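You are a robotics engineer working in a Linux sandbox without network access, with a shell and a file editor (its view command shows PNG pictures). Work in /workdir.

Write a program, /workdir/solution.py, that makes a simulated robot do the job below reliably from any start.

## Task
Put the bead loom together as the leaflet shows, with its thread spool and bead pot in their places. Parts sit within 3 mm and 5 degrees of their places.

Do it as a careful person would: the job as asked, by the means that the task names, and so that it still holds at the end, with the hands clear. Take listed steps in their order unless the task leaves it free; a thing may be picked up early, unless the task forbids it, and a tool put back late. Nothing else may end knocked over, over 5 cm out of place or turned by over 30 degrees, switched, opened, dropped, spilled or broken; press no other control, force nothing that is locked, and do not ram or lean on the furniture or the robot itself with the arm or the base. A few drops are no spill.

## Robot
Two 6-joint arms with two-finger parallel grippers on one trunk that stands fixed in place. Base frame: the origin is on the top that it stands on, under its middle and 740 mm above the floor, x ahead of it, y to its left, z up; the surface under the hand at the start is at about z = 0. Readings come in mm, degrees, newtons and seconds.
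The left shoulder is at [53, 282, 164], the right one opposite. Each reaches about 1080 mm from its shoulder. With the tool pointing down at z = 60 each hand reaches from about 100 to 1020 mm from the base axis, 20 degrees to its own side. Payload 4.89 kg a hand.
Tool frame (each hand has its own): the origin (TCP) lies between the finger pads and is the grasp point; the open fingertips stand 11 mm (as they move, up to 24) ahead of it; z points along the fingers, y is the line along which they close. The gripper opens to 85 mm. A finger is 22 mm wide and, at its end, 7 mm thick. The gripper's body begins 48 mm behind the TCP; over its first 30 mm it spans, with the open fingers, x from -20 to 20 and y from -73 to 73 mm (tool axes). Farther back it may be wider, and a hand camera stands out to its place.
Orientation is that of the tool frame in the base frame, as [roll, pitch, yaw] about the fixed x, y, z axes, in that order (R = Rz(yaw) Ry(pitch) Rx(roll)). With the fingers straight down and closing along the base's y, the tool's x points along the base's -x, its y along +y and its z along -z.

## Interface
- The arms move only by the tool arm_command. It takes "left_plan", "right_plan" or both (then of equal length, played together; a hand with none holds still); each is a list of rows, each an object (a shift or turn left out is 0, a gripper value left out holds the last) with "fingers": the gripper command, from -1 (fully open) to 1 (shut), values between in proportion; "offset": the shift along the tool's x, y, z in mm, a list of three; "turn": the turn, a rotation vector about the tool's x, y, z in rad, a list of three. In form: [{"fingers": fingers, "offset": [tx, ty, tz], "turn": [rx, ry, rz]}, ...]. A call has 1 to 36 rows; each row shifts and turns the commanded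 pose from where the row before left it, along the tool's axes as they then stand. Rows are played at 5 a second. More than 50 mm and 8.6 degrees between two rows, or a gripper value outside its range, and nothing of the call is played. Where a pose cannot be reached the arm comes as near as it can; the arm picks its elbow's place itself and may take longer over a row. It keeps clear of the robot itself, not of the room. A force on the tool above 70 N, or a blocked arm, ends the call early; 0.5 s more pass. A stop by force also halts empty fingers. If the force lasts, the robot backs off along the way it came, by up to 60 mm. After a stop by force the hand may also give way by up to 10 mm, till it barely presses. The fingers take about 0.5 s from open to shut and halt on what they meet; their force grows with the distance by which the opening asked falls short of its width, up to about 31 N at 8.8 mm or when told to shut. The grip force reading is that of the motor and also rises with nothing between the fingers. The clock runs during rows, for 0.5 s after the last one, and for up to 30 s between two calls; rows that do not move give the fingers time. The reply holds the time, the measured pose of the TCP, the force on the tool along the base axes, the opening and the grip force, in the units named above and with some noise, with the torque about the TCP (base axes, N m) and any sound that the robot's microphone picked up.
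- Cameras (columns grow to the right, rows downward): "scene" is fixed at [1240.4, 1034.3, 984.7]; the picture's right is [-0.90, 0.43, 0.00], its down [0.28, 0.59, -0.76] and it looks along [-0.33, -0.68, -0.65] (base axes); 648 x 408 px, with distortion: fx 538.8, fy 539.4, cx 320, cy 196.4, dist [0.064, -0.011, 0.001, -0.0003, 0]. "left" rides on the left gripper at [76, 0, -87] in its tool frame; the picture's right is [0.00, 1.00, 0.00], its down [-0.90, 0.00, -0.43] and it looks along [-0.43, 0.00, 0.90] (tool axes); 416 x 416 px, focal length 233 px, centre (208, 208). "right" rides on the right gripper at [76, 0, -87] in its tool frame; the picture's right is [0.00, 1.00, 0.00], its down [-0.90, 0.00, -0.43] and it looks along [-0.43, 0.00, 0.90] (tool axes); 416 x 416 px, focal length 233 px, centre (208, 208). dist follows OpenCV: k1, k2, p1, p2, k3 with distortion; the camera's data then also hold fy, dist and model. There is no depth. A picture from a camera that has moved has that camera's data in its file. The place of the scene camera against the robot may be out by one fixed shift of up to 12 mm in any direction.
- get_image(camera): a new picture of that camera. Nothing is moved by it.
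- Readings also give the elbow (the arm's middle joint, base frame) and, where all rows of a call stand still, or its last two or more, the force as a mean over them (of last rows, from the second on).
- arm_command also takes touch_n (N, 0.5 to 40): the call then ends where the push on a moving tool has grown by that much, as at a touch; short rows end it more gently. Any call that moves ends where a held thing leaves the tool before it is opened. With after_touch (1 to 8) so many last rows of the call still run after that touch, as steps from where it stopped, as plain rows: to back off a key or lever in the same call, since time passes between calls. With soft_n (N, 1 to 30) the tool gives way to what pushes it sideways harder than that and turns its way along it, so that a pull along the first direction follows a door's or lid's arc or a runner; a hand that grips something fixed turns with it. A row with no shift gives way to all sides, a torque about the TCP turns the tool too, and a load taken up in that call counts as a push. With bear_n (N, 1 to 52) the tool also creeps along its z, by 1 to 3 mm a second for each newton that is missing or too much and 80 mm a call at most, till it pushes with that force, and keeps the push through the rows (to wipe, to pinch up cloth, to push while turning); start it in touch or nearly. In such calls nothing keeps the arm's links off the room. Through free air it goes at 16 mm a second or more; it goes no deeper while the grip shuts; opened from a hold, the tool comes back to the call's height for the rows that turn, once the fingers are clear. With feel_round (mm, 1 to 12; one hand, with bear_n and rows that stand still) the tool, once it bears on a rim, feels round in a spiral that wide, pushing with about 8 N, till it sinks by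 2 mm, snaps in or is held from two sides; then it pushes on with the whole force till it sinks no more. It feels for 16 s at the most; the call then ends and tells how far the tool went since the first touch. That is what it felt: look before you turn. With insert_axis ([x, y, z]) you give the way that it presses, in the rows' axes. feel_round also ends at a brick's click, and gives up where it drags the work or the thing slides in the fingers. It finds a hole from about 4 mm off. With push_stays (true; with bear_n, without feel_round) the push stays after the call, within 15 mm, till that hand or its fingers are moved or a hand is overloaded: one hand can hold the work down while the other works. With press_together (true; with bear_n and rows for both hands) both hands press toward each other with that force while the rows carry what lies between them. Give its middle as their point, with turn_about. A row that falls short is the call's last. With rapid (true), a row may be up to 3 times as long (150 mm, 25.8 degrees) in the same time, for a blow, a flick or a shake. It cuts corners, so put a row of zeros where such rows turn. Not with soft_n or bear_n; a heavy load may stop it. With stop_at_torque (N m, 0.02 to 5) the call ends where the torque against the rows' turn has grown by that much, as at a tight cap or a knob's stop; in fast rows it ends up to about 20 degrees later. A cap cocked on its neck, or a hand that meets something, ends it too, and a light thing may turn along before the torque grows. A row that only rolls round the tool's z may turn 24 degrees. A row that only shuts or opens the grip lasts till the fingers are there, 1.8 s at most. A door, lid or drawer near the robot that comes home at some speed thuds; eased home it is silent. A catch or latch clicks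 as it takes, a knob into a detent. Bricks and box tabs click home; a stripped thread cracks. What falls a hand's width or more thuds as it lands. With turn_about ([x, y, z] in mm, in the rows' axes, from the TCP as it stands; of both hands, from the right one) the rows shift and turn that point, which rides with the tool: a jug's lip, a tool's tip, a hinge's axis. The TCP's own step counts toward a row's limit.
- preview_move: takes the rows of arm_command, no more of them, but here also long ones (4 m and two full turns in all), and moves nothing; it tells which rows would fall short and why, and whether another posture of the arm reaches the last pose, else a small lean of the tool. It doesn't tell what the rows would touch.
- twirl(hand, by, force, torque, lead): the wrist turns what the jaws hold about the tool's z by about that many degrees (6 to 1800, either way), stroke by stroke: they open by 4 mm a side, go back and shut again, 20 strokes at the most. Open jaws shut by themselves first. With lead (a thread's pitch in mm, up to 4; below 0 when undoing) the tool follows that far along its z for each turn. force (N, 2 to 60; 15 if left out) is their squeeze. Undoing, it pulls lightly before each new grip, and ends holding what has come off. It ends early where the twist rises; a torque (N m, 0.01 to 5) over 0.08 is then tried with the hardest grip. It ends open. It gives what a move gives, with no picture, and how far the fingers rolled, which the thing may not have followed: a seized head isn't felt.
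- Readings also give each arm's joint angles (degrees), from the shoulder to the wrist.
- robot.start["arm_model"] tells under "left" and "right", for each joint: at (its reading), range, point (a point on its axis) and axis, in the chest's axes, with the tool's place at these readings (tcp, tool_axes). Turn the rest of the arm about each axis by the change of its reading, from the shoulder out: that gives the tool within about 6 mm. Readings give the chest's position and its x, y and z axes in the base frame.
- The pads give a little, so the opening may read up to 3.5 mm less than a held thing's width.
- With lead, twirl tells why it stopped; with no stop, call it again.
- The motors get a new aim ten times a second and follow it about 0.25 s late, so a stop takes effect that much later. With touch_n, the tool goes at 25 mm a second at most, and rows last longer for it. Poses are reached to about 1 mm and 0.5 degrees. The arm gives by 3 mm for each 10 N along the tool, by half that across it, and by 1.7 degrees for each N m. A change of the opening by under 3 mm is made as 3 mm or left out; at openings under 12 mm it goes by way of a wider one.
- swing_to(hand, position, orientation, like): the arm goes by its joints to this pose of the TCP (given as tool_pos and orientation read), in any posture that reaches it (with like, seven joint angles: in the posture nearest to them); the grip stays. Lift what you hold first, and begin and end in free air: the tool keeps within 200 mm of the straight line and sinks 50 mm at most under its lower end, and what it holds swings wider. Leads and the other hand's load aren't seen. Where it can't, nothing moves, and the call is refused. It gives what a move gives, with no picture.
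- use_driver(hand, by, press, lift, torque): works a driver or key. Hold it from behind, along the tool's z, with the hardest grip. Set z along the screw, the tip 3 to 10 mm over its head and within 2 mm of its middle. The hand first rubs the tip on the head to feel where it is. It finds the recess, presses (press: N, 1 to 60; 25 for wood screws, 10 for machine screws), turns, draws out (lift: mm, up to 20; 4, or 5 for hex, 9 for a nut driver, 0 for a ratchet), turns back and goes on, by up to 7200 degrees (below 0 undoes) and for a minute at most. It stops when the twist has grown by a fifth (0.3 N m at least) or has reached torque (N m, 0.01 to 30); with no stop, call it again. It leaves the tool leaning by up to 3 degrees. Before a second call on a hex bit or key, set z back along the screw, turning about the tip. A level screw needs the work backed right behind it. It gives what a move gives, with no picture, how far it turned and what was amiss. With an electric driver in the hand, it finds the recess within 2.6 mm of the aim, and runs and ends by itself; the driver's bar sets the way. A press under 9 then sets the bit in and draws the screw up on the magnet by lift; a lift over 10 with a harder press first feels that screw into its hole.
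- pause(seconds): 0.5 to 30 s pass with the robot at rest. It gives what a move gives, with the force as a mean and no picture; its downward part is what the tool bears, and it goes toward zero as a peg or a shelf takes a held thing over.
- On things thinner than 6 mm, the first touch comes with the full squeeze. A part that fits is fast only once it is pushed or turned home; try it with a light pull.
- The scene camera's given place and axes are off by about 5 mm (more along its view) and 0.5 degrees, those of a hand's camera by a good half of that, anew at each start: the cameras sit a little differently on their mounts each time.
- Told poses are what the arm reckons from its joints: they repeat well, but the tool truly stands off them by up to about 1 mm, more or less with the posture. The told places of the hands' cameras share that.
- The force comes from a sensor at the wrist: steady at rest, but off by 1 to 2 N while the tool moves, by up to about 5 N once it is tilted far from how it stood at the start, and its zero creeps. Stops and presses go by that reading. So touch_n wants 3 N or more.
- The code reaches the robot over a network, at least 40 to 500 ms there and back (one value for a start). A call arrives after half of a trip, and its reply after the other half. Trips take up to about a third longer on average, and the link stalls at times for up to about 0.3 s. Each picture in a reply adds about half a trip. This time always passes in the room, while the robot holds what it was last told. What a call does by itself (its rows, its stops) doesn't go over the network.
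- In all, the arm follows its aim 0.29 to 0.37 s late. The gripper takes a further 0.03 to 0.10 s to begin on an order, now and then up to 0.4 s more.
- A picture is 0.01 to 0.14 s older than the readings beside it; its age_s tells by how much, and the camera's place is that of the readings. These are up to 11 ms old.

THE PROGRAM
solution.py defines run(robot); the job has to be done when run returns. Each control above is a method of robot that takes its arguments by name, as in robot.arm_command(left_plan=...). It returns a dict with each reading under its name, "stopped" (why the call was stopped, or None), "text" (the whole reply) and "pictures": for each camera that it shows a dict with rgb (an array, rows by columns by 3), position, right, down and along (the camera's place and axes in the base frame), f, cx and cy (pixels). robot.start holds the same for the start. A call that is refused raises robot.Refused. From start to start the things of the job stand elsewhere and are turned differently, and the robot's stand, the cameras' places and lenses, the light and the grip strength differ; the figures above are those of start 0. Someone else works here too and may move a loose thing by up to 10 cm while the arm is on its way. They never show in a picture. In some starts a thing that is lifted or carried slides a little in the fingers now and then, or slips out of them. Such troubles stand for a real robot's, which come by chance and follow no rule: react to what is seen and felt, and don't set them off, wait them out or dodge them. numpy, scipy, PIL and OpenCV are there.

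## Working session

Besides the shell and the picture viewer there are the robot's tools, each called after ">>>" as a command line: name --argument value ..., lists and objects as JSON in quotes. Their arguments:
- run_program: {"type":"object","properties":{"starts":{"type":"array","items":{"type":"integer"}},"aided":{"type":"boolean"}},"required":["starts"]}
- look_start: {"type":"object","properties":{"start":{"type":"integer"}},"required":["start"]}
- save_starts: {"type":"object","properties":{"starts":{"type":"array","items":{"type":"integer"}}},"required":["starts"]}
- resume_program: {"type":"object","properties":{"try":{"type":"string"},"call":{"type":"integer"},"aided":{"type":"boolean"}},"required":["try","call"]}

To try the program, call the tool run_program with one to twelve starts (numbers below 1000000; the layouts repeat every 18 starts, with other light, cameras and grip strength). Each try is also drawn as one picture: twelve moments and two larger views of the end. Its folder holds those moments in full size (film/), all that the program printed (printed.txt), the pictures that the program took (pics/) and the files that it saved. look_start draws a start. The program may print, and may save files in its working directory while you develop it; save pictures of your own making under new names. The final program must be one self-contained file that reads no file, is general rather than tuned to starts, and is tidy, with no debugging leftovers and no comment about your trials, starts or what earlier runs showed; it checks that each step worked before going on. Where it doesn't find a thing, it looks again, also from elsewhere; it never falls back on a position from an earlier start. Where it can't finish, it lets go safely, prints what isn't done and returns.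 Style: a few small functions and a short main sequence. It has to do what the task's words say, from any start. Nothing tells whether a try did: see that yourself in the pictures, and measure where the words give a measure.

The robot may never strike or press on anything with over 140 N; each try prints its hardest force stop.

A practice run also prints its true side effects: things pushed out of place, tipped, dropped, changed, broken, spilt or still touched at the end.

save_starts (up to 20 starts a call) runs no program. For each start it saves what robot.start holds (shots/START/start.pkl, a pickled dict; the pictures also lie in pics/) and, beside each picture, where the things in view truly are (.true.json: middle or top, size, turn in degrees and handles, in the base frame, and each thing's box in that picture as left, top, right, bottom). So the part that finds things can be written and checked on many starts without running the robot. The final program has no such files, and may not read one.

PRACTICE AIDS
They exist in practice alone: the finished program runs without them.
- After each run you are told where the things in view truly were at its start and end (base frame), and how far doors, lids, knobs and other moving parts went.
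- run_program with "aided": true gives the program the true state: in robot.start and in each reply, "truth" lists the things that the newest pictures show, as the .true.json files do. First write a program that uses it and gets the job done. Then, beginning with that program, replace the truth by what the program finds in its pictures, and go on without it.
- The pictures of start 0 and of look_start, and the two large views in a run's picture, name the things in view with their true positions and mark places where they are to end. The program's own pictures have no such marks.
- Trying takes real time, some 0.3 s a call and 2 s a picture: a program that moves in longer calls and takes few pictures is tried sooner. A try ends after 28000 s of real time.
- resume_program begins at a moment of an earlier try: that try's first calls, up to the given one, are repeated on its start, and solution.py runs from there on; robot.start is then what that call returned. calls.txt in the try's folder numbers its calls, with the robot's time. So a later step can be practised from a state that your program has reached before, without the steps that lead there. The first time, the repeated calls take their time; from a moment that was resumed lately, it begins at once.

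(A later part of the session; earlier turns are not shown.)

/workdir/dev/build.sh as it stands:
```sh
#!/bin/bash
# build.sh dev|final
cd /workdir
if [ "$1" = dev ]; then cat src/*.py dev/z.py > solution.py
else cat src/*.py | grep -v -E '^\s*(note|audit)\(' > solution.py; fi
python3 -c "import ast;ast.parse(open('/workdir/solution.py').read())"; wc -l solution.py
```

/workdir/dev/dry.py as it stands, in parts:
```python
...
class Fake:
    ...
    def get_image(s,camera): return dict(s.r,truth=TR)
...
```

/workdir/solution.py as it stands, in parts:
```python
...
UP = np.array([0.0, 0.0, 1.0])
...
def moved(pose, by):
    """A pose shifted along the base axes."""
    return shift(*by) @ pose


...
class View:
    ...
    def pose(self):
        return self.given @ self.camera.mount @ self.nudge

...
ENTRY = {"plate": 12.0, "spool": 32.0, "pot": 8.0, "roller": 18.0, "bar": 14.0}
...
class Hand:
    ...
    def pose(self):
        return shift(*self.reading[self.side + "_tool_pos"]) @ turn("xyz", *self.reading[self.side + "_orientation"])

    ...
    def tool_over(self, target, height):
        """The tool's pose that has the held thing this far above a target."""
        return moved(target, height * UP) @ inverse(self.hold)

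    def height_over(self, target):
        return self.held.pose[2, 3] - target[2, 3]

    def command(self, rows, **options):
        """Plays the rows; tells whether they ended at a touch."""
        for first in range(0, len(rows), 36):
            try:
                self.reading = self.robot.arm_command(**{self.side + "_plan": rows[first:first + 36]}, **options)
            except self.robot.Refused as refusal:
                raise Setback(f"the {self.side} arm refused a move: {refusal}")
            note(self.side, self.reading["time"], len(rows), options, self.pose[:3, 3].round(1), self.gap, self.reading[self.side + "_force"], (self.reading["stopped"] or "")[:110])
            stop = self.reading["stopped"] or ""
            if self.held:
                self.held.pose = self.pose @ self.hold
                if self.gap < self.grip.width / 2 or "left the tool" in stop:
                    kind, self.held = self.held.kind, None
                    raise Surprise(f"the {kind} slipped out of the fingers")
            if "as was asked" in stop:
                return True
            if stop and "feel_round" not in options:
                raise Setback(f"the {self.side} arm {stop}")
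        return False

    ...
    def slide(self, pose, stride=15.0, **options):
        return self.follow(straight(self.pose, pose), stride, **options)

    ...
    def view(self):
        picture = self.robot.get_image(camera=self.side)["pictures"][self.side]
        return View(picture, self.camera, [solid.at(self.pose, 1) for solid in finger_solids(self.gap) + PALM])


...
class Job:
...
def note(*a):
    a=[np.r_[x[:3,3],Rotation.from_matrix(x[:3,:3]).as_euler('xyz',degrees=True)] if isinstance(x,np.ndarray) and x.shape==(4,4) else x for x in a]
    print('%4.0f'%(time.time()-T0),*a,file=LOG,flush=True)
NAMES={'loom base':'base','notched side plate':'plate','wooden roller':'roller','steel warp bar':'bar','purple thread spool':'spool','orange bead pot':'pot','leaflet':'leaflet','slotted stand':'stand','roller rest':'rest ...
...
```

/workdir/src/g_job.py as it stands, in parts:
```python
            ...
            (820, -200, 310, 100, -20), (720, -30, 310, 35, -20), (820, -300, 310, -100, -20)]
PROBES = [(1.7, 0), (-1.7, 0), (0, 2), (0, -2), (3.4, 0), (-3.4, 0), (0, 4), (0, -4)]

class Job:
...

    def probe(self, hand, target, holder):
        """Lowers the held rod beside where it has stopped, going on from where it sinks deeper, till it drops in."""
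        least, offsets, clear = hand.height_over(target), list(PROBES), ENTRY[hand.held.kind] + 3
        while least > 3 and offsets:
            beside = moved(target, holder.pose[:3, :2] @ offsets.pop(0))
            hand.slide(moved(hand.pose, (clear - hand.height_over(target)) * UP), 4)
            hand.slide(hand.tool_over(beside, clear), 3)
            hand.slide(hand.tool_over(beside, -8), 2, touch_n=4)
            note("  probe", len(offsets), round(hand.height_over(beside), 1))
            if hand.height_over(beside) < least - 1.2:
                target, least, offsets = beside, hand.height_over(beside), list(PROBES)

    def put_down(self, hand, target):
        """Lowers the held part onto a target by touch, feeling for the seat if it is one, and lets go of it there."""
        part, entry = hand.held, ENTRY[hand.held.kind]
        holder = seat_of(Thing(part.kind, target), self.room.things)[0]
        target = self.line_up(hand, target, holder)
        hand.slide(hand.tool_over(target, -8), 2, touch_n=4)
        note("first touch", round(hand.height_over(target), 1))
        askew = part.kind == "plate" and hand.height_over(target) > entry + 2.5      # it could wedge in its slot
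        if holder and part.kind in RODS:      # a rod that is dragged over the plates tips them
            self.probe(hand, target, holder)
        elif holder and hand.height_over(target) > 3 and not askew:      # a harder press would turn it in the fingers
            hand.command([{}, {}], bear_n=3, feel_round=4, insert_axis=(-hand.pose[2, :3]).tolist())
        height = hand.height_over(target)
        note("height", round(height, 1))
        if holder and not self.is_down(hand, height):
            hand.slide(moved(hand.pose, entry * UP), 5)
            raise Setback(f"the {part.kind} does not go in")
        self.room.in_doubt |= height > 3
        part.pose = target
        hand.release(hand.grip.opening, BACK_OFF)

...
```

```bash
cd /workdir; awk '$1>=405 && $1<=460' runs/037_start224/log.txt | grep -v " shot \| fit " | cut -c1-190 | head -50; awk '$1>=60 && $1<=110' runs/037_start224/log.txt | grep  "plate\|roller" | cut -c1-150 | tail -42
```

```text
 407   find roller 0.99 [835.5 197.3  33.7  67.   16.   54.6]
 407   locate bar 0.94 [ 711.9  374.2    6.    90.     0.  -176.6]
 407   locate bar 0.96 [870.6 480.3   6.   90.    0.  -32.1]
 407 AUDIT survey base:-0.0,-0.2,0.0/0.1 leaflet:-1.6,-0.2,0.0/-0.2 leaflet:-1.2,-1.4,0.0/0.4 rest:-0.5,-0.5,0.0/0.2 stand:0.1,-0.1,-0.5/0.5 plate:-0.0,0.2,-0.0/0.1 plate:0.2,1.0,-0.0/0.1 pl
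 410 ==== PLAN plate ('plate', 'right', np.float64(5.6), array([883.2, 157.6,   1.9]), array([1005. ,  -79.7,    8. ]), [array([ 0.6,  0.3, -0.8]), array([ 0.5, -0. , -0.9])], []) False
 416 left 1186.8 17 {} [398.9 559.2 447.8] 0.0 [0.4, 1.0, 0.9] 
 417 right 1188.3 2 {} [ 399.6 -557.6  450.5] 26.0 [0.9, 0.1, 0.3] 
 419 right 1194.7 27 {} [811.7 139.5 114.2] 26.0 [0.3, -0.4, -1.3] 
 419   locate plate 1.03 [ 883.5  157.1    3.4   26.3    1.7 -116.3]
 419 AUDIT before grip plate:-0.3,-1.8,1.1/0.7t26
 420 right 1196.5 2 {} [816.2 135.1 104.1] 26.0 [0.3, 0.1, -1.2] 
 421 right 1200.1 13 {'touch_n': 4} [843.5 151.1  70. ] 26.0 [-0.3, 0.0, -1.2] 
 421 right 1201.6 2 {} [843.6 151.   70. ] 12.0 [-0.2, -0.3, -1.2] 
 423 right 1204.5 10 {} [842.9 150.5 105.7] 12.0 [0.2, 0.0, -2.8] 
 427 right 1208.9 17 {} [983.3 -76.8 117.5] 12.0 [-0.7, 3.3, -1.2] 
 429 right 1210.8 5 {'touch_n': 4} [982.8 -78.2 118.4] 12.0 [0.8, 2.9, -1.5] 
 430   locate base 0.92 [899.7 -84.9   0.    0.    0.  151.9]
 430 AUDIT aiming plate:0.6,-0.7,1.8/0.1t2 base:-0.3,0.1,0.0/-0.1
 433 right 1213.8 30 {'touch_n': 4} [980.7 -87.  117.3] 12.0 [0.2, -0.4, -1.5] stopped in row 6 (right hand): the force on the tool changed by as much as was asked; the commanded pose now l
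 434   locate base 0.96 [897.6 -92.1   0.    0.    0.  148.9]
 434 AUDIT aiming plate:1.7,-0.7,0.8/-0.1 base:-0.4,0.9,0.0/-0.1
 444 right 1222.9 48 {} [ 957.8 -153.1  118.2] 12.0 [1.9, 3.8, 0.0] 
 448 right 1226.2 48 {} [ 951.4 -172.6  118.6] 12.0 [1.9, 4.0, -0.3] 
 449 right 1228.2 25 {'touch_n': 4} [ 951.5 -174.   112.8] 12.0 [0.6, 0.2, -1.2] stopped in row 6 (right hand): the force on the tool changed by as much as was asked; the commanded pose now 
 449 first touch 30.0
 449 height 30.0
 451 right 1230.3 6 {} [ 951.1 -173.8  125.2] 12.0 [0.6, -0.5, -2.3] 
 452 right 1233.1 9 {} [ 950.9 -174.1  150.1] 12.0 [0.0, -1.1, -1.6] 
 453 ==== ASIDE [ 840. -390.    0.    0.    0.  142.]
 457 right 1236.4 11 {} [ 823.4 -375.2  112.2] 12.0 [3.2, 3.1, -0.3] 
 459 right 1238.3 5 {'touch_n': 4} [ 821.9 -376.5  110.7] 12.0 [3.3, 3.8, 0.3] 
 459 AUDIT aiming plate:1.3,-1.1,2.1/0.3t4
  83     fit plate [795.2 -29.1  52.5] 0.47 [0.3]
  83     fit plate [795.1 -23.4  54.7] 0.44 [0.2]
  83   find plate 0.8 [779.3 -58.2   7.1   0.    0.   -5.7]
  84     fit roller [768.9 -13.2  54.6] 0.86 [0.4]
  84     fit roller [768.5 -12.7  57.3] 0.78 [0.4]
  84   find roller 0.92 [768.5 -12.7  57.3  87.4  -0.6 174.1]
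  85     fit roller [769.3 -12.7  55.6] 0.86 [0.2]
  85     fit roller [767.7 -12.9  67.1] 0.44 [0.1]
  85     fit roller [769.1 -13.2  55.7] 0.84 [0.2]
  85     fit roller [767.8 -13.   67.2] 0.43 [0.1]
  86     fit roller [770.   -5.5  56.2] 0.56 [0.1]
  86     fit roller [767.7  -9.   67.7] 0.25 [-0.]
  87     fit roller [956.4   9.5  11.5] 0.13 [0.2]
  87     fit roller [954.8   5.8  23. ] 0.19 [0.1]
  87     fit roller [969.6  22.5  11.5] 0.34 [0.2]
  87     fit roller [968.6  18.1  23. ] 0.24 [0.1]
  88     fit roller [978.7 -61.9  11.5] 0.2 [0.1]
  88     fit roller [977.4 -61.5  23. ] 0.22 [0.1]
  88     fit roller [935.  -67.3  11.5] 0.09 [0.2]
  88     fit roller [932.2 -65.6  23. ] 0.16 [0.1]
  88     fit roller [995.2  20.3  11.5] 0.42 [0.2]
  88     fit roller [993.3  19.1  23. ] 0.31 [0.]
  88     fit roller [1001.4   13.9   23. ] 0.26 [0.]
  88     fit roller [996.9  12.2  31.5] 0.25 [-0.]
  89     fit roller [985.   17.7  23. ] 0.26 [0.]
  89     fit roller [990.8  14.3  31.5] 0.23 [-0.]
  91     fit roller [769.  -13.2  55.9] 0.82 [0.2]
  91     fit roller [767.8 -12.8  67.4] 0.45 [0.1]
  91     fit roller [955.7 -10.8   2. ] 0.0 [0.2]
  91     fit roller [954.8 -10.8  13.5] 0.2 [0.1]
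  91     fit roller [983.2 -23.9  17. ] 0.2 [0.2]
  91     fit roller [984.7 -26.9  28.2] 0.21 [0.1]
  91     fit roller [775.2 -18.7  37.7] 0.69 [0.2]
  91     fit roller [772.2 -16.3  49.2] 0.51 [0.2]
  91     fit roller [772.9 -15.6  46.8] 0.6 [0.2]
  92     fit roller [769.6 -12.5  57.2] 0.52 [0.1]
  92     fit roller [771.2 -17.7  50.2] 0.6 [0.2]
  92     fit roller [768.5 -14.5  61.7] 0.46 [0.1]
  92     fit roller [774.2 -13.   46.8] 0.41 [0.2]
  92     fit roller [768.3 -12.1  58.1] 0.47 [0.1]
  92   find roller 0.29 [772.2 -16.3  49.2 111.  -10.2 160.6]
 107 AUDIT survey base:2.7,-0.1,0.0/-0.3 leaflet:-1.5,0.7,0.0/-0.2 leaflet:0.4,-2.0,0.0/0.4 rest:-0.7,-0.8,-0.0/0.2 stand:0.1,-0.2,-0.5/0.5 plate:4.0,
```

```bash
cd /workdir; sed -n 215,498p src/d_see.py
```

```text
    before, here, after = strength[:, :-2], strength[:, 1:-1], strength[:, 2:]
    peaks = np.where((here >= before) & (here > after), np.maximum(here, 0), 0)
    best = np.arange(len(points)), (peaks * np.exp(-0.7 * (offsets[1:-1] / reach) ** 2)).argmax(1)
    bulge = np.maximum(2 * here[best] - before[best] - after[best], 1e-6)
    off = offsets[1:-1][best[1]] + np.clip(0.25 * (after[best] - before[best]) / bulge, -0.25, 0.25)
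    weight = np.clip((peaks[best] - 2) / 8, 0, 1) * edges.trust * view.shows(pixels)
    return points, np.einsum("nij,ni->nj", slopes, normal), off, weight


def motion_terms(points, pull, frame):
    """How a small step of a frame, in its own axes, moves points along pull."""
    axes = frame[:3, :3]
    return np.hstack([pull @ axes, np.cross(points - frame[:3, 3], pull) @ axes])


def fit(leeways, views, things, calibrate=False):
    """Moves things, each within its leeway, till their edges lie on those in the views.

    Tells for each what share of its edges was found. With calibrate, the cameras' mounts are corrected too.
    """
    cameras = {view.camera: MOUNT_ERROR for view in views if calibrate}
    free = {**leeways, **{view: ARM_ERROR for view in views}, **cameras}
    columns = {key: slice(6 * index, 6 * index + 6) for index, key in enumerate(free)}
    total = np.zeros(6 * len(free))
    for view in views:
        view.nudge = np.eye(4)
    widest = max([5] + [BOUNDS[thing.kind].half.max() / 15 for thing in leeways])
    for stage, reach in enumerate(np.geomspace(widest, 2.5, 6).tolist() + [2.5] * 2):
        if stage in (0, 4):
            edges = {(thing, view): visible_edges(thing, view, things) for thing in leeways for view in views}
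        normal, right = np.eye(len(total)), -total
        tally = {thing: np.array([0.0, 4.0]) for thing in leeways}
        for (thing, view), seen in edges.items():
            if seen is None:
                continue
            points, pull, off, weight = match_edges(seen, thing.pose, view, reach)
            tally[thing] += weight @ (np.abs(off) < 1.3), seen.trust.sum()
            terms = np.zeros((len(points), len(total)))
            terms[:, columns[thing]] = motion_terms(points, pull, shift(*thing.middle)) @ free[thing]
            for key in (view, view.camera) if calibrate else (view,):
                terms[:, columns[key]] = -motion_terms(points, pull, view.pose) @ free[key]
            weight = weight / (1 + (off / (0.3 * reach)) ** 2)
            normal += terms.T * weight @ terms
            right += terms.T * weight @ off
        change = np.linalg.solve(normal, right)
        total += change
        for thing in leeways:
            thing.pose = nudged(thing.kind, thing.pose, free[thing] @ change[columns[thing]])
        for view in views:
            view.nudge = view.nudge @ step_pose(ARM_ERROR @ change[columns[view]])
        for camera in cameras:
            camera.mount = camera.mount @ step_pose(MOUNT_ERROR @ change[columns[camera]])
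    return {thing: found / expected for thing, (found, expected) in tally.items()}


# ---------------------------------------------------------------- the table

CELL = 5.0
CELLS = np.stack(np.meshgrid(np.arange(140, 1200, CELL), np.arange(-900, 900, CELL), [0.0], indexing="ij"), -1)[:, :, 0]
TABLE_WIDTH = 1210.0
KIT_BEYOND = 380.0       # the kit lies on the far part of the table


def colour_map(colours, views, things):
    """For each cell of the table's plane, the share of views that show one of the colours there; NaN if unseen."""
    votes, counts = np.zeros((2,) + CELLS.shape[:2])
    for view in views:
        pixels = view.project(CELLS)
        x, y = np.int32(pixels.round().clip(0, view.size - 1)).transpose(2, 0, 1)
        shown = view.shows(pixels) & view.unexplained(things)[y, x]
        votes += shown & (np.max([view.likeness(colour) for colour in colours], 0)[y, x] > 0.4)
        counts += shown
    return votes / np.where(counts > 0, counts, np.nan)


def table_top(views):
    """Which cells lie on the table: the palest stretch of its width, out to where that ends."""
    paleness = np.nan_to_num(colour_map(["table", "card"], views, []) - 0.5)
    sums = ndimage.uniform_filter1d(paleness, int(TABLE_WIDTH / CELL), axis=1, mode="constant").cumsum(0)
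    far, middle, _ = CELLS.reshape(-1, 3)[sums.argmax()]
    return (CELLS[..., 0] <= far + CELL) & (np.abs(CELLS[..., 1] - middle) < TABLE_WIDTH / 2)


def ground_clearance(things):
    """How far each cell lies from the nearest of these things, as seen from above."""
    cells = CELLS.reshape(-1, 3)
    away = [BOUNDS[thing.kind].at(thing.pose).distance(cells + thing.middle * UP) for thing in things]
    return np.min(away + [np.full(len(cells), np.inf)], 0).reshape(CELLS.shape[:2])


def open_ground(views, things, top):
    """Which cells hold nothing but these things: on the table, or beside it over the floor. Chinks don't count."""
    plain = np.where(top, ~(colour_map(["table"], views, things) < 0.4), colour_map(["floor"], views, things) > 0.4)
    clearance = ground_clearance(things)
    blots = ndimage.label(ndimage.binary_opening(~plain & (clearance > 15), np.ones((7, 7))))[0]
    free = ~np.isin(blots, blots[(blots > 0) & (clearance > 50)])      # blots that hug known things are their shadows
    return np.any([ndimage.binary_opening(free & area, np.ones((21, 21))) for area in (top, ~top)], 0)


def look_up(cells, points):
    """What a map of the cells holds at these points."""
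    index = np.int32(((points[..., :2] - CELLS[0, 0, :2]) / CELL).round().clip(0, np.array(cells.shape) - 1))
    return cells[index[..., 0], index[..., 1]]


# ---------------------------------------------------------------- finding things

HALO = 5.0
FOUND, LIKELY, CERTAIN = 0.6, 0.75, 0.9      # merits of a fit, which count the edges found and the colours met


def speckles(solids):
    """Points scattered over a shape, small pieces getting more than their share; their normals and colours."""
    chance = np.random.default_rng(0)
    shares = np.sqrt([(solid.colour != "unknown") * solid.half @ np.roll(solid.half, 1) for solid in solids])
    found = []
    for solid, count in zip(solids, np.int32(260 * shares / shares.sum())):
        points = carry(solid.pose, chance.uniform(-1, 1, (count, 3)) * solid.half)
        depths = solid.distance(points)
        normals = unit(np.stack([solid.distance(points + 1e-3 * axis) - depths for axis in np.eye(3)], 1))
        points -= depths[:, None] * normals
        bare = np.all([other.distance(points) > (-1 if other is solid else 0.005) for other in solids], 0)
        found.append(np.c_[points, normals, np.full(count, COLOUR_INDEX[solid.colour])][bare])
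    found = np.vstack(found)
    return found[:, :3], found[:, 3:6], np.int32(found[:, 6])


class Search:
    """Looks for a thing in views, by the colours that the other things don't explain and then by its edges."""

    def __init__(self, model, views, others, area=None):
        self.model, self.kind, self.views, self.others = model, model.kind, views, others
        self.chance, self.seats = np.random.default_rng(len(others)), free_seats(self.kind, others, others)
        self.size = BOUNDS[self.kind].half.max()
        self.scale = max(1, self.size / 50)
        self.points, self.normals, colours = speckles(replace(model, pose=np.eye(4)).solids())
        colours, self.layers = np.unique(colours, return_inverse=True)
        self.open, self.votes = [view.unexplained(others) for view in views], []
        for view in views:
            hits = np.stack([likeness(view.hues, index) for index in colours])
            hits *= area is None or look_up(area, view.ground())
            self.votes.append(np.float32(hits - self.scale * view.bare))

    def scores(self, poses):
        """High where the thing's colours lie on it and not beside it, below zero where it would cover bare table."""
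        points = np.vstack([self.points, self.points + HALO * self.normals])
        points = np.float32(np.c_[points, np.ones(len(points))].T)
        total, weights = 0, 0.1 * len(self.points)
        for view, is_open, votes in zip(self.views, self.open, self.votes):
            local = inverse(view.pose) @ poses
            projected = np.float32(view.lens @ local[:, :3]) @ points
            x, y, depth = projected.reshape(len(poses), 3, 2, -1).transpose(1, 2, 0, 3)
            x, y = (np.int32((value / np.maximum(depth, 1)).clip(0, limit - 1) + 0.5)
                    for value, limit in zip((x, y), view.size))
            shown = (x > 0) & (x < view.size[0] - 1) & (y > 0) & (y < view.size[1] - 1) & (depth > 1) & is_open[y, x]
            towards = unit(np.einsum("nij,ni->nj", local[:, :3, :3], -(local @ BOUNDS[self.kind].pose[:, 3])[:, :3]))
            weight = np.maximum(np.float32(towards) @ np.float32(self.normals.T), 0) * shown.all(0)
            on, beside = votes[self.layers, y, x]
            total, weights = total + dot(weight, on - 0.5 * np.maximum(beside, 0)), weights + weight.sum(1)
        return total / weights

    def guesses(self, count, propped):
        """Poses that put some point of the thing on some pixel of its colour: on the table, or propped up."""
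        poses, grounds = [np.zeros((0, 4, 4))], [view.ground() for view in self.views]
        for layer in set(self.layers):
            spots = [ground[is_open & (votes[layer] > 0.5)]
                     for ground, is_open, votes in zip(grounds, self.open, self.votes)]
            sights = np.vstack([np.c_[each, view.eye - each] for each, view in zip(spots, self.views)])
            share = int(count * np.mean(self.layers == layer)) if len(sights) else 0
            spots, rays = np.hsplit(self.chance.choice(sights, share), 2)
            batch = step_pose(np.outer(self.chance.uniform(0, 2 * np.pi, share), np.r_[0, 0, 0, UP]))
            batch = batch @ self.chance.choice(ATTITUDES[self.kind], share)
            if propped:
                tilts = self.chance.normal(size=(share, 2)) * self.chance.choice([0, 0.1, 0.5], (share, 1))
                tilts *= self.kind != "pot"
                heights = self.chance.choice([5, 5, 10, 20, 20, 35, 55, 80], share)
                batch = nudged(self.kind, batch, np.c_[np.outer(heights, UP), tilts, np.zeros(share)])
            points = carry(batch, self.chance.choice(self.points[self.layers == layer], share)[:, None])[:, 0]
            batch[:, :3, 3] += spots + rays * points[:, 2:] / rays[:, 2:] - points
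            poses.append(batch)
        return np.vstack(poses)

    def climb(self, poses, spread):
        """The best poses that random steps find near these, best first and without repeats."""
        for scale in np.geomspace(1.5, 0.15, 10):
            steps = scale * self.chance.normal(size=(len(poses), 28, 6))
            steps *= self.chance.random(steps.shape) < 0.6
            steps[:, 0] = 0
            trials = nudged(self.kind, poses[:, None], steps @ spread.T)
            scores = self.scores(trials.reshape(-1, 4, 4)).reshape(trials.shape[:2])
            poses, scores = trials[np.arange(len(poses)), scores.argmax(1)], scores.max(1)
        distinct = []
        for pose in poses[np.argsort(-scores)][:(scores > 0.5 * scores.max()).sum()]:
            if all(max(mismatch(self.kind, pose, other)) > max(12, self.size / 5) for other in distinct):
                distinct.append(pose)
        return distinct

    def fitted(self, pose, spread):
        """The merit of fitting the thing's edges from this pose, and the pose that comes of it."""
        trial = replace(self.model, pose=pose)
        share = fit({trial: spread}, self.views, self.others)[trial]
        note("    fit", self.kind, trial.middle, round(share, 2), self.scores(trial.pose[None]))
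        return share + 0.5 * self.scores(trial.pose[None])[0], trial.pose

    def is_seated(self, pose):
        return any(sits_at(Thing(self.kind, pose), seat) for seat in self.seats)

    def judged(self, pose, spread):
        """The same, with more merit for a pose in a free seat, and less for one that floats or sinks into things."""
        merit, pose = self.fitted(pose, spread)
        if self.kind in RODS and not self.is_seated(pose):
            laid = laid_down(self.kind, pose, self.others)
            if max(mismatch(self.kind, pose, laid)) > 0.7:
                merit, pose = max((merit - 0.2, pose), self.fitted(laid, ON_TABLE), key=itemgetter(0))
        sunk = np.mean(distances(carry(pose, self.points - 2 * self.normals), self.others, 0) < -0.5)
        return merit + (0.1 if self.is_seated(pose) else -sunk), pose

    def best_fit(self, poses, spread):
        """The best of the fits from these poses; a second try along the thing's length frees one that caught short."""
        if not len(poses):
            return 0, None
        best = max((self.judged(pose, spread) for pose in poses), key=itemgetter(0))
        along = np.eye(3)[BOUNDS[self.kind].half.argmax()] * self.size / 6
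        slide = spread @ np.linalg.pinv(spread) @ np.r_[best[1][:3, :3] @ along, 0, 0, 0]
        retries = [self.judged(moved(best[1], sign * slide[:3]), spread) for sign in (-1, 1) if best[0] < CERTAIN]
        return max([best] + retries, key=itemgetter(0))

    def best_guess(self, area, propped):
        """The best fit that random guesses in the area lead to. Things with like ends are tried both ways round."""
        seeds = []
        for _ in range(round(self.scale)):
            poses = self.guesses(8000, propped)
            middles = (poses @ BOUNDS[self.kind].pose[:, 3])[:, :3]
            poses = poses[look_up(area, middles) & (distances(middles, self.others, 1) > 0)]
            scores = [score for first in range(0, len(poses), 250) for score in self.scores(poses[first:first + 250])]
            seeds += list(poses[np.argsort(scores)[::-1][:24]])
        spread = propped_up(self.kind) if propped else ON_TABLE
        poses = self.climb(np.array(seeds), spread * np.repeat([self.scale, 2], 3))[:5] if seeds else []
        poses += [pose @ turn("z", 180) for pose in poses if self.kind in ("base", "rest", "stand", "leaflet", "plate")]
        return self.best_fit(poses, spread)


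def locate(model, views, others, spread):
    """The merit and pose of the best fit near where a thing is expected."""
    search = Search(model, views, others)
    merit, pose = search.judged(model.pose, spread)
    if merit < CERTAIN:
        nearby = search.climb(np.tile(model.pose, (6, 1, 1)), spread)[:2]
        merit, pose = better_of(model.kind, (merit, pose), search.best_fit([model.pose] + nearby, spread))
    if SHAPES[model.kind][0].round:
        pose = pose @ step_pose(-step_between(model.pose, pose) * np.r_[0, 0, 0, UP])
    note("  locate", model.kind, round(merit, 2), pose)
    return merit, pose


def find(model, views, others, top, best=(0, None)):
    """The merit and pose of the best fit anywhere on the kit's part of the table, given the best one so far."""
    kind = model.kind      # the table's rim looks like wood and brass, but a plate may hang over it
    trim = ndimage.binary_dilation if kind == "plate" else ndimage.binary_erosion
    area = trim(top, iterations=4) & (CELLS[..., 0] > KIT_BEYOND)
    search = Search(model, views, others, top if kind == "leaflet" else area)
    seats = [seat for seat in search.seats if search.scores(seat[None]) > 0.1]
    best = better_of(kind, best, search.best_fit(seats, in_seat(kind)))
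    for propped in (False, True) if kind in PLACES else (False,):
        if best[0] < CERTAIN:
            best = better_of(kind, best, search.best_guess(area, propped))
    note("  find", model.kind, round(best[0], 2), best[1])
    return best


def better_of(kind, first, second):
    """Of two fits the first, which is the likelier one, unless the second is clearly better and truly another."""
    if first[0] < FOUND:
        return max(first, second, key=itemgetter(0))
    if second[0] < first[0] + 0.05:
        return first
    away, turned = mismatch(kind, first[1], second[1])
    return second if away > 3 or turned > 10 else first


def locate_held(part, tool, view, others):
    """The merit and pose of the best fit for a part between this tool's pads; only a rod is fitted along them."""
    along = 2.5 if part.kind in RODS else 0
    return Search(part, [view], others).fitted(part.pose, leeway((along, 1.2, 0), (0.4, 0.8, 0.4), tool))
```

```bash
cd /workdir; cat > dev/probe.py <<'E'

_probe=Job.probe; RNG=np.random.default_rng(1)
def probe(self,hand,target,holder):
    for k in range(6):
        err=RNG.uniform(-3.2,3.2,2)*[1,RNG.choice([0.3,1])]
        t=moved(target,holder.pose[:3,:2]@err); clear=ENTRY[hand.held.kind]+3
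        hand.slide(moved(hand.pose,(clear-hand.height_over(target))*UP),4)
        hand.slide(hand.tool_over(t,clear),3)
        hand.slide(hand.tool_over(t,-8),2,touch_n=4)
        h0=hand.height_over(t); t0=hand.reading['time']
        _probe(self,hand,t,holder)
        tr=self.hands[hand.side].robot.get_image(camera=hand.side)['truth']
        near_=[x for x in tr if np.linalg.norm(np.array(x['centre'][:2])-target[:2,3])<55 and NAMES.get(x['name']) in('plate',hand.held.kind)]
        note('PROBED',hand.held.kind,err,round(h0,1),'->',round(hand.height_over(t),1),'in',round(hand.reading['time']-t0),'s',[(x['name'][:3],x['centre'][2],x['tilt'] if 'plate' in x['name'] else '') for x in near_])
    hand.slide(moved(hand.pose,(clear-hand.height_over(target))*UP),4)
    hand.slide(hand.tool_over(target,clear),3)
    hand.slide(hand.tool_over(target,-8),2,touch_n=4)
    _probe(self,hand,target,holder)
Job.probe=probe
E
dev/build.sh dev; cat dev/probe.py >> solution.py; sed -n 150,200p runs/034_start224/calls.txt | tr '\n' ';' | sed 's/arm_command/a/g;s/get_image/g/g'
```

```text
1950 solution.py
150 429.1 s a;151 429.4 s g;152 431.1 s a;153 433.6 s a;154 446.5 s a;155 448.5 s a;156 451.2 s a;157 451.5 s g;158 461.2 s a;159 462.8 s a;160 467.7 s a;161 467.9 s g;162 469.4 s a;163 473.0 s a;164 475.1 s a;165 477.9 s a;166 480.0 s a;167 488.2 s a;168 491.8 s a;169 494.1 s a;170 495.4 s a;171 495.7 s g;172 498.4 s a;173 498.7 s g;174 501.1 s a;175 503.6 s a;176 505.3 s a;177 508.0 s a;178 508.3 s g;179 515.2 s a;180 517.1 s a;181 519.9 s a;182 521.2 s a;183 521.4 s g;184 523.0 s a;185 526.5 s a;186 528.4 s a;187 531.6 s a;188 533.6 s a;189 537.1 s a;190 539.0 s a;191 540.4 s a;192 540.6 s g;193 543.3 s a;194 543.6 s g;195 545.9 s a;196 549.9 s a;197 551.6 s a;198 554.4 s a;199 554.6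 s g;200 565.8 s a;
```

>>> resume_program --try "034_start224" --call 178 --aided true

```text
start 224: the program ran to its end; ended at 1545 s after 422 calls; force stops 0; side effects: jc leaflet was pushed out of place; picture: runs/038_start224/film.png
truly, at the start (base frame, mm): loom base middle [896.0, -28.0, 26.0], turned 176.0 degrees; notched side plate middle [903.0, -289.0, 46.0], turned 15.0 degrees; notched side plate middle [891.0, -244.0, 46.0], turned 15.0 degrees; notched side plate middle [879.0, -200.0, 46.0], turned 15.0 degrees; notched side plate middle [867.0, -156.0, 46.0], turned 15.0 degrees; wooden roller middle [769.0, 248.0, 11.0], turned -132.0 degrees; steel warp bar middle [871.0, 480.0, 6.0], turned -32.0 degrees; wooden roller middle [970.0, 482.0, 11.0], turned -144.0 degrees; steel warp bar middle [712.0, 374.0, 6.0], turned 4.0 degrees; purple thread spool middle [863.0, -413.0, 19.0], turned 34.0 degrees; orange bead pot middle [825.0, 375.0, 18.0], turned -79.0 degrees; leaflet middle [554.0, 285.0, 133.0], turned -90.0 degrees; jump ring wire spool middle [400.0, -670.0, 75.0], turned 180.0 degrees; green gemstone middle [308.0, 374.0, 12.0], turned -90.0 degrees; blue gemstone middle [308.0, 267.0, 13.0], turned -90.0 degrees; jar lid middle [500.0, -890.0, 128.0], turned 180.0 degrees
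truly, at the end (base frame, mm): loom base middle [896.0, -27.0, 26.0], turned 175.0 degrees; notched side plate middle [788.0, 25.0, 49.0], turned 175.0 degrees; notched side plate middle [780.0, -58.0, 49.0], turned 175.0 degrees; notched side plate middle [1003.0, -79.0, 49.0], turned -5.0 degrees; notched side plate middle [1011.0, 5.0, 49.0], turned -5.0 degrees; wooden roller middle [771.0, -15.0, 56.0], turned -5.0 degrees; steel warp bar middle [801.0, -18.0, 83.0], turned -5.0 degrees; wooden roller middle [1020.0, -39.0, 56.0], turned 174.0 degrees; steel warp bar middle [989.0, -36.0, 83.0], turned 174.0 degrees; purple thread spool middle [931.0, -30.0, 39.0], turned 12.0 degrees; orange bead pot middle [859.0, -24.0, 30.0], turned 164.0 degrees; leaflet middle [400.0, 605.0, 133.0], turned 20.0 degrees; jump ring wire spool middle [400.0, -670.0, 75.0], turned 180.0 degrees
The loom is put together.
```

```bash
cd /workdir; grep "PROBED\|  probe\|first touch\|height" runs/038_start224/log.txt | awk '/  probe/{printf "%s:%s ",$3,$4; next}{print}' | cut -c1-220
```

```text
 366 first touch -0.3
 370 PROBED roller [0.1 0.9] -0.7 -> -0.7 in 0 s [('not', 49.0, 0), ('not', 49.0, 0), ('woo', 56.0, '')]
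 375 PROBED roller [ 2.9 -0.4] -0.1 -> -0.1 in 0 s [('not', 50.0, 3), ('not', 50.0, 2), ('woo', 57.0, '')]
 378 PROBED roller [-0.5  0.6] -0.7 -> -0.7 in 0 s [('not', 49.0, 0), ('not', 49.0, 0), ('woo', 56.0, '')]
 382 PROBED roller [ 0.3 -0.9] -0.6 -> -0.6 in 0 s [('not', 49.0, 0), ('not', 49.0, 0), ('woo', 56.0, '')]
 386 PROBED roller [1.6 0.2] -0.4 -> -0.4 in 0 s [('not', 49.0, 1), ('not', 49.0, 0), ('woo', 56.0, '')]
 389 PROBED roller [ 1.8 -0.4] -0.7 -> -0.7 in 0 s [('not', 49.0, 0), ('not', 49.0, 0), ('woo', 56.0, '')]
 392 height -0.9
 452 first touch 0.8
 457 PROBED roller [-0.3 -0.7] 0.3 -> 0.3 in 0 s [('not', 49.0, 0), ('not', 49.0, 0), ('woo', 56.0, '')]
 461 PROBED roller [-1.9 -0.5] 1.0 -> 1.0 in 0 s [('not', 50.0, 2), ('not', 50.0, 2), ('woo', 56.0, '')]
7:10.1 6:0.5  472 PROBED roller [ 1.6 -0.4] 8.3 -> 0.5 in 14 s [('not', 49.0, 0), ('not', 49.0, 0), ('woo', 56.0, '')]
7:11.8 6:0.4  485 PROBED roller [3.1 0.9] 9.7 -> 0.4 in 14 s [('not', 49.0, 0), ('not', 49.0, 0), ('woo', 56.0, '')]
 489 PROBED roller [1.4 0.3] 0.7 -> 0.7 in 0 s [('not', 49.0, 1), ('not', 49.0, 0), ('woo', 56.0, '')]
 495 PROBED roller [-2.2  0.9] 1.6 -> 1.6 in 0 s [('not', 50.0, 3), ('not', 51.0, 3), ('woo', 57.0, '')]
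 499 height 0.4
 520 first touch 0.7
 524 PROBED bar [ 0.1 -0.7] 0.8 -> 0.8 in 0 s [('not', 49.0, 0), ('not', 49.0, 0), ('ste', 83.0, '')]
7:9.8 6:0.8  534 PROBED bar [1.8 0.7] 7.1 -> 0.8 in 13 s [('not', 49.0, 0), ('not', 49.0, 0), ('ste', 83.0, '')]
7:13.4 6:10.7 7:12.3 6:10.7 5:1.0  551 PROBED bar [ 2.7 -2.9] 12.7 -> 1.0 in 28 s [('not', 49.0, 1), ('not', 49.0, 0), ('ste', 84.0, '')]
7:11.7 6:11.3 5:1.2  563 PROBED bar [-0.3 -2.8] 10.3 -> 1.2 in 18 s [('not', 49.0, 0), ('not', 49.0, 0), ('ste', 84.0, '')]
 567 PROBED bar [0.9 0.7] 1.0 -> 1.0 in 0 s [('not', 49.0, 1), ('not', 49.0, 1), ('ste', 84.0, '')]
 573 PROBED bar [-1.5  2.2] 0.1 -> 0.1 in 0 s [('not', 49.0, 1), ('not', 49.0, 1), ('ste', 83.0, '')]
 578 height 0.1
 604 first touch -0.0
 608 PROBED bar [0.1 0.1] 0.1 -> 0.1 in 0 s [('not', 49.0, 0), ('not', 49.0, 0), ('ste', 83.0, '')]
7:10.7 6:9.6 7:11.6 6:13.1 5:12.4 4:9.4 3:10.2 2:13.1 1:12.6 0:8.8  643 PROBED bar [-2.3  2. ] 11.8 -> 8.8 in 58 s [('not', 49.0, 0), ('not', 49.0, 0), ('ste', 92.0, '')]
7:8.8 7:10.2 6:11.2 5:13.0 4:10.0 3:13.1 2:10.5 1:12.9 0:7.9  681 PROBED bar [1.2 1.8] 10.9 -> 7.9 in 53 s [('not', 49.0, 1), ('not', 49.0, 0), ('ste', 91.0, '')]
 687 PROBED bar [ 1.9 -0.6] 0.3 -> 0.3 in 0 s [('not', 50.0, 2), ('not', 49.0, 1), ('ste', 83.0, '')]
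7:10.5 6:12.6 5:11.8 4:7.1 7:0.1  710 PROBED bar [-2.7  2.3] 11.6 -> 0.1 in 30 s [('not', 49.0, 0), ('not', 49.0, 0), ('ste', 83.0, '')]
 717 PROBED bar [ 2.4 -0.2] 0.3 -> 0.3 in 0 s [('not', 50.0, 3), ('not', 50.0, 2), ('ste', 83.0, '')]
 722 height 0.2
```

```bash
cd /workdir; python3 - <<'E'
p='src/g_job.py'; s=open(p).read()
old=s[s.index("    def probe(self, hand, target, holder):"):s.index("    def put_down(self, hand, target):")]
new='''    def probe(self, hand, target, holder):
        """Lifts a held rod that has stopped on a rim, and lowers it a little to each side in turn till it drops in."""
        clear = ENTRY[hand.held.kind] + 3
        for offset in PROBES:
            if hand.height_over(target) > 3:
                beside = moved(target, holder.pose[:3, :2] @ offset)
                hand.slide(moved(hand.pose, (clear - hand.height_over(target)) * UP), 4)
                hand.slide(hand.tool_over(beside, clear), 3)
                hand.slide(hand.tool_over(beside, -8), 2, touch_n=4)
                note("  probe", PROBES.index(offset), round(hand.height_over(beside), 1))

'''
s=s.replace(old,new)
s=s.replace("PROBES = [(1.7, 0), (-1.7, 0), (0, 2), (0, -2), (3.4, 0), (-3.4, 0), (0, 4), (0, -4)]","PROBES = [(2.3, 0), (-2.3, 0), (0, 2.3), (0, -2.3), (2.3, 2.3), (-2.3, 2.3), (-2.3, -2.3), (2.3, -2.3)]")
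open(p,'w').write(s)
p='dev/probe.py'; s=open(p).read()
s=s.replace("err=RNG.uniform(-3.2,3.2,2)*[1,RNG.choice([0.3,1])]","a=RNG.uniform(0,6.3); err=RNG.uniform(2.3,3.8)*np.array([np.cos(a),np.sin(a)])")
open(p,'w').write(s)
E
dev/build.sh dev; cat dev/probe.py >> solution.py
```

```text
1949 solution.py
```

>>> resume_program --try "034_start224" --call 178 --aided true

```text
start 224: the program ran to its end; ended at 1944 s after 629 calls; force stops 0; side effects: jc leaflet was pushed out of place; picture: runs/039_start224/film.png
truly, at the start (base frame, mm): loom base middle [896.0, -28.0, 26.0], turned 176.0 degrees; notched side plate middle [903.0, -289.0, 46.0], turned 15.0 degrees; notched side plate middle [891.0, -244.0, 46.0], turned 15.0 degrees; notched side plate middle [879.0, -200.0, 46.0], turned 15.0 degrees; notched side plate middle [867.0, -156.0, 46.0], turned 15.0 degrees; wooden roller middle [769.0, 248.0, 11.0], turned -132.0 degrees; steel warp bar middle [871.0, 480.0, 6.0], turned -32.0 degrees; wooden roller middle [970.0, 482.0, 11.0], turned -144.0 degrees; steel warp bar middle [712.0, 374.0, 6.0], turned 4.0 degrees; purple thread spool middle [863.0, -413.0, 19.0], turned 34.0 degrees; orange bead pot middle [825.0, 375.0, 18.0], turned -79.0 degrees; leaflet middle [554.0, 285.0, 133.0], turned -90.0 degrees; jump ring wire spool middle [400.0, -670.0, 75.0], turned 180.0 degrees; green gemstone middle [308.0, 374.0, 12.0], turned -90.0 degrees; blue gemstone middle [308.0, 267.0, 13.0], turned -90.0 degrees; jar lid middle [500.0, -890.0, 128.0], turned 180.0 degrees
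truly, at the end (base frame, mm): loom base middle [896.0, -25.0, 26.0], turned 175.0 degrees; notched side plate middle [788.0, 26.0, 49.0], turned 175.0 degrees; notched side plate middle [780.0, -58.0, 49.0], turned 175.0 degrees; notched side plate middle [1004.0, -76.0, 49.0], turned -5.0 degrees; notched side plate middle [1011.0, 8.0, 49.0], turned -5.0 degrees; wooden roller middle [770.0, -14.0, 56.0], turned 175.0 degrees; steel warp bar middle [801.0, -17.0, 83.0], turned -5.0 degrees; wooden roller middle [1021.0, -36.0, 56.0], turned 175.0 degrees; steel warp bar middle [991.0, -33.0, 83.0], turned -5.0 degrees; purple thread spool middle [931.0, -28.0, 39.0], turned 12.0 degrees; orange bead pot middle [860.0, -22.0, 30.0], turned 163.0 degrees; leaflet middle [400.0, 605.0, 133.0], turned 20.0 degrees; jump ring wire spool middle [400.0, -670.0, 75.0], turned 180.0 degrees
Setback: the base is not where it should be.
Setback: the plate does not go in.
The loom is put together.
```

```bash
cd /workdir; grep "PROBED\|  probe\|first touch\|height" runs/039_start224/log.txt | awk '/  probe/{printf "%s:%s ",$3,$4; next}{print}' | cut -c1-220
```

```text
 140 first touch 0.1
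 140 height 0.1
 223 first touch 17.7
 223 height 17.7
 237 first touch 7.0
 237 height 7.0
 303 first touch 11.4
 308 height 0.6
 333 first touch -0.2
0:-0.1  339 PROBED roller [-3.7 -0.3] 11.3 -> -0.1 in 7 s [('not', 49.0, 0), ('not', 49.0, 0), ('woo', 56.0, '')]
0:18.7 1:17.4 2:18.1 3:0.0  351 PROBED roller [2.3 2.9] 18.5 -> 0.0 in 22 s [('not', 50.0, 2), ('not', 49.0, 1), ('woo', 56.0, '')]
0:17.1 1:18.2 2:17.8 3:-0.2  364 PROBED roller [-1.1  2.7] 18.0 -> -0.2 in 21 s [('not', 49.0, 0), ('not', 49.0, 0), ('woo', 56.0, '')]
0:19.4 1:17.5 2:-0.3  373 PROBED roller [ 1.4 -2.6] 16.7 -> -0.3 in 16 s [('not', 49.0, 0), ('not', 49.0, 0), ('woo', 56.0, '')]
0:-0.8  380 PROBED roller [-2.2 -0.7] 8.3 -> -0.8 in 8 s [('not', 49.0, 0), ('not', 49.0, 0), ('woo', 56.0, '')]
0:17.3 1:17.7 2:-0.5  392 PROBED roller [ 0.1 -3.1] 16.8 -> -0.5 in 17 s [('not', 49.0, 0), ('not', 49.0, 0), ('woo', 56.0, '')]
 396 height -0.9
 452 first touch 0.5
0:18.3 1:19.4 2:18.5 3:0.9  467 PROBED roller [-1.7  3. ] 18.5 -> 0.9 in 22 s [('not', 50.0, 1), ('not', 49.0, 1), ('woo', 57.0, '')]
0:18.9 1:18.9 2:17.7 3:0.4  483 PROBED roller [-1.   2.8] 17.7 -> 0.4 in 22 s [('not', 49.0, 0), ('not', 49.0, 0), ('woo', 56.0, '')]
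0:19.3 1:17.7 2:18.5 3:8.6 4:19.3 5:18.0 6:0.5  511 PROBED roller [1.9 2.2] 9.1 -> 0.5 in 40 s [('not', 49.0, 0), ('not', 49.0, 0), ('woo', 56.0, '')]
0:19.0 1:18.2 2:18.2 3:7.7 4:19.1 5:18.3 6:0.8  538 PROBED roller [0.8 2.6] 17.9 -> 0.8 in 39 s [('not', 50.0, 1), ('not', 49.0, 0), ('woo', 56.0, '')]
0:19.2 1:18.6 2:0.4  550 PROBED roller [ 0.  -2.7] 18.0 -> 0.4 in 17 s [('not', 49.0, 0), ('not', 49.0, 0), ('woo', 56.0, '')]
 555 PROBED roller [-3.8  0.3] 1.1 -> 1.1 in 0 s [('not', 51.0, 4), ('not', 51.0, 4), ('woo', 57.0, '')]
 559 height 0.3
 584 first touch 1.0
0:10.7 1:7.5 2:10.8 3:13.5 4:11.0 5:7.7 6:12.6 7:13.2  611 PROBED bar [ 3.3 -0.8] 10.1 -> 13.2 in 48 s [('not', 49.0, 0), ('not', 49.0, 0), ('ste', 96.0, '')]
 615 PROBED bar [-2.6 -0.7] 0.5 -> 0.5 in 0 s [('not', 49.0, 1), ('not', 49.0, 1), ('ste', 83.0, '')]
0:13.2 1:10.7 2:12.6 3:7.5 4:13.1 5:10.4 6:0.2  638 PROBED bar [2.  3.2] 12.8 -> 0.2 in 42 s [('not', 49.0, 0), ('not', 49.0, 0), ('ste', 83.0, '')]
 643 PROBED bar [-2.5 -0.3] 0.2 -> 0.2 in 0 s [('not', 49.0, 0), ('not', 49.0, 0), ('ste', 83.0, '')]
0:10.4 1:12.9 2:0.7  657 PROBED bar [-2.4 -2.5] 11.0 -> 0.7 in 18 s [('not', 49.0, 0), ('not', 49.0, 0), ('ste', 84.0, '')]
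0:10.3 1:11.7 2:-0.4  670 PROBED bar [-2.8 -2.4] 7.8 -> -0.4 in 19 s [('not', 49.0, 1), ('not', 49.0, 0), ('ste', 83.0, '')]
 676 height -0.4
 700 first touch -0.4
 705 PROBED bar [3.  0.8] 0.1 -> 0.1 in 0 s [('not', 50.0, 2), ('not', 50.0, 2), ('ste', 83.0, '')]
 710 PROBED bar [-2.3  0.6] -0.2 -> -0.2 in 0 s [('not', 49.0, 0), ('not', 49.0, 0), ('ste', 83.0, '')]
0:9.6 1:12.3 2:-0.2  725 PROBED bar [-2.2 -2.8] 10.8 -> -0.2 in 19 s [('not', 49.0, 0), ('not', 49.0, 0), ('ste', 83.0, '')]
0:-0.2  734 PROBED bar [-2.2 -1.5] 6.8 -> -0.2 in 7 s [('not', 49.0, 0), ('not', 49.0, 1), ('ste', 83.0, '')]
0:12.5 1:9.7 2:0.0  749 PROBED bar [ 1.7 -2.6] 9.8 -> 0.0 in 19 s [('not', 49.0, 1), ('not', 49.0, 1), ('ste', 83.0, '')]
0:0.1  757 PROBED bar [-3.4 -0.3] 9.4 -> 0.1 in 6 s [('not', 49.0, 0), ('not', 49.0, 0), ('ste', 83.0, '')]
 761 height -0.2
```

```bash
cd /workdir; python3 dev/lg.py 039_start224 v | cut -c1-420 | head -14;  python3 dev/lg.py 038_start224 v | cut -c1-420 | head -12
```

```text
===== 039_start224 
100 [survey ]
104 PLAN roller ('roller', 'left', +shove0 [grip roller:-0.8,-0.9,0.5/0.4] [aiming roller:-0.5,-1.9,0.6/-0.2 base:-1.2,-1.4,0.0/0.0] [aiming roller:-0.9,-0.8,0.0/0.5] [aiming roller:-0.7,-0.6,-0.1/-0.0] h0.1 <141 SETBACK the base is not where it should be>
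190 [survey base:-3.7,-4.0,0.0/-0.4!! plate:-3.1,-4.3,-0.0/0.6!! spool:-2.8,-4.3,-0.0/0.0!!]
192 PLAN plate ('plate', 'right',  +shove0 [grip plate:2.7,0.4,4.3/0.1!!]
205 PLAN plate ('plate', 'right',  +shove0 [grip plate:2.5,0.8,6.3/0.0!!] [aiming plate:1.5,-0.0,6.8/-0.2!! base:2.4,-3.0,0.0/-0.0] [aiming plate:1.9,0.6,6.3/-0.2!! base:3.1,2.0,0.0/-0.2] h17.7 <223 is_down 0.59 [(0.), (0.)]> [aiming plate:2.1,-0.0,6.5/-0.4t2!!] [aiming plate:2.0,-1.1,7.0/0.1!!] h7.0 <238 SETBACK the plate does not go in>
279 [survey ]
281 PLAN plate ('plate', 'right',  +shove0 [grip plate:-5.1,3.0,0.0/-0.7!!] [aiming plate:-5.6,0.1,0.8/0.1!! base:-5.2,0.3,0.0/0.0!!] [aiming plate:-5.4,0.5,0.7/0.1!! base:-5.2,0.7,0.0/-0.1!!] f11.4 h0.6 [released plate:-5.1,-0.0,-0.0/-0.0!!]
315 PLAN roller ('roller', 'left', +shove0 [grip roller:-1.3,-1.6,-0.5/-0.2] [aiming roller:-0.4,-1.3,0.1/0.1 base:-0.9,-0.6,0.0/0.3] [aiming roller:-1.0,-1.3,0.2/0.2 base:-1.0,-0.9,0.0/0.3] f-0.2 h-0.9 [released roller:-0.6,-1.5,-0.0/0.4]
402 PLAN roller ('roller', 'left', +shove1 [pinch leaflet:-1.7,-1.9,0.0/-0.3] [shoved leaflet:-1.3,-1.8,0.0/-0.3]
435 PLAN roller ('roller', 'left', +shove0 [grip roller:-1.2,-1.3,0.5/0.1] [aiming roller:-1.1,-1.3,1.0/-0.5 base:-2.2,-1.4,0.0/0.6] [aiming roller:-1.3,-0.2,0.1/-0.3 base:-2.2,-1.2,0.0/0.5] f0.5 h0.3 [released roller:-1.4,-0.9,-0.0/0.2]
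566 PLAN bar ('bar', 'left', (3.7) +shove0 [grip bar:-0.7,-1.1,0.0/0.2] [aiming bar:-0.9,-1.0,0.4/0.3 base:-1.0,-0.9,0.0/0.2] [aiming bar:-0.1,-1.3,0.8/0.3 base:-1.2,-1.0,0.0/0.2] f1.0 h-0.4 [released bar:-1.0,-1.0,-0.5/0.3]
682 PLAN bar ('bar', 'left', (5.7) +shove0 [grip bar:-0.6,-1.7,-0.0/-0.4] [aiming bar:-0.9,-2.0,-0.7/0.2 base:-1.8,-1.0,0.0/0.1] [aiming bar:-1.3,-1.8,-1.2/0.3 base:-2.0,-0.8,0.0/0.1] f-0.4 h-0.2 [released bar:-1.6,-0.8,-0.5/0.2] [pinch leaflet:-1.3,-1.8,0.0/-0.3] [shoved leaflet:2.3,-0.9,0.0/0.7]
836 [survey ] <842 END>
===== 038_start224 
285 [survey MISSING ['bar']]
339 [survey ]
343 PLAN roller ('roller', 'left', +shove0 [grip roller:-1.2,-1.8,0.5/0.4] [aiming roller:-1.0,-1.5,-1.0/-0.3 base:-0.7,-0.7,0.0/-0.3] [aiming roller:-0.8,-1.9,0.0/0.2 base:-0.8,-0.8,0.0/-0.3] f-0.3 h-0.9 [released roller:-0.1,-1.8,-0.0/-0.1]
397 PLAN roller ('roller', 'left', +shove1 [pinch leaflet:-1.6,-2.7,0.0/-0.3] [shoved leaflet:-2.2,4.8,0.0/-1.3!!]
433 PLAN roller ('roller', 'left', +shove0 [grip roller:-1.5,-0.4,0.5/0.0] [aiming roller:-0.3,1.0,1.2/0.5 base:-1.8,-0.8,0.0/-0.5] [aiming roller:-1.4,-0.6,0.5/-0.4 base:-2.0,-0.6,0.0/-0.7] f0.8 h0.4 [released roller:-1.6,-1.0,-0.0/0.3]
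506 PLAN bar ('bar', 'left', (3.7) +shove0 [grip bar:-0.6,-1.5,0.0/0.8] [aiming bar:-0.4,-1.0,0.1/0.2 base:-0.9,-0.2,0.0/-0.3] [aiming bar:0.1,-0.7,0.2/0.7 base:-0.7,-0.3,0.0/-0.3] f0.7 h0.1 [released bar:-0.7,-1.3,-0.5/-0.2]
584 PLAN bar ('bar', 'left', (5.8) +shove0 [grip bar:-0.9,-0.9,0.0/-0.5] [aiming bar:-0.4,-1.0,-0.9/-0.3 base:-2.2,0.0,0.0/-1.0] [aiming bar:-0.2,-1.3,-0.5/0.4 base:-2.0,-0.6,0.0/-0.7] f-0.0 h0.2 [released bar:0.2,-1.0,-0.5/0.6] [pinch leaflet:-2.2,4.8,0.0/-1.3!!] [shoved leaflet:1.4,3.3,0.0/-0.3]
804 [survey ] <811 END>
```

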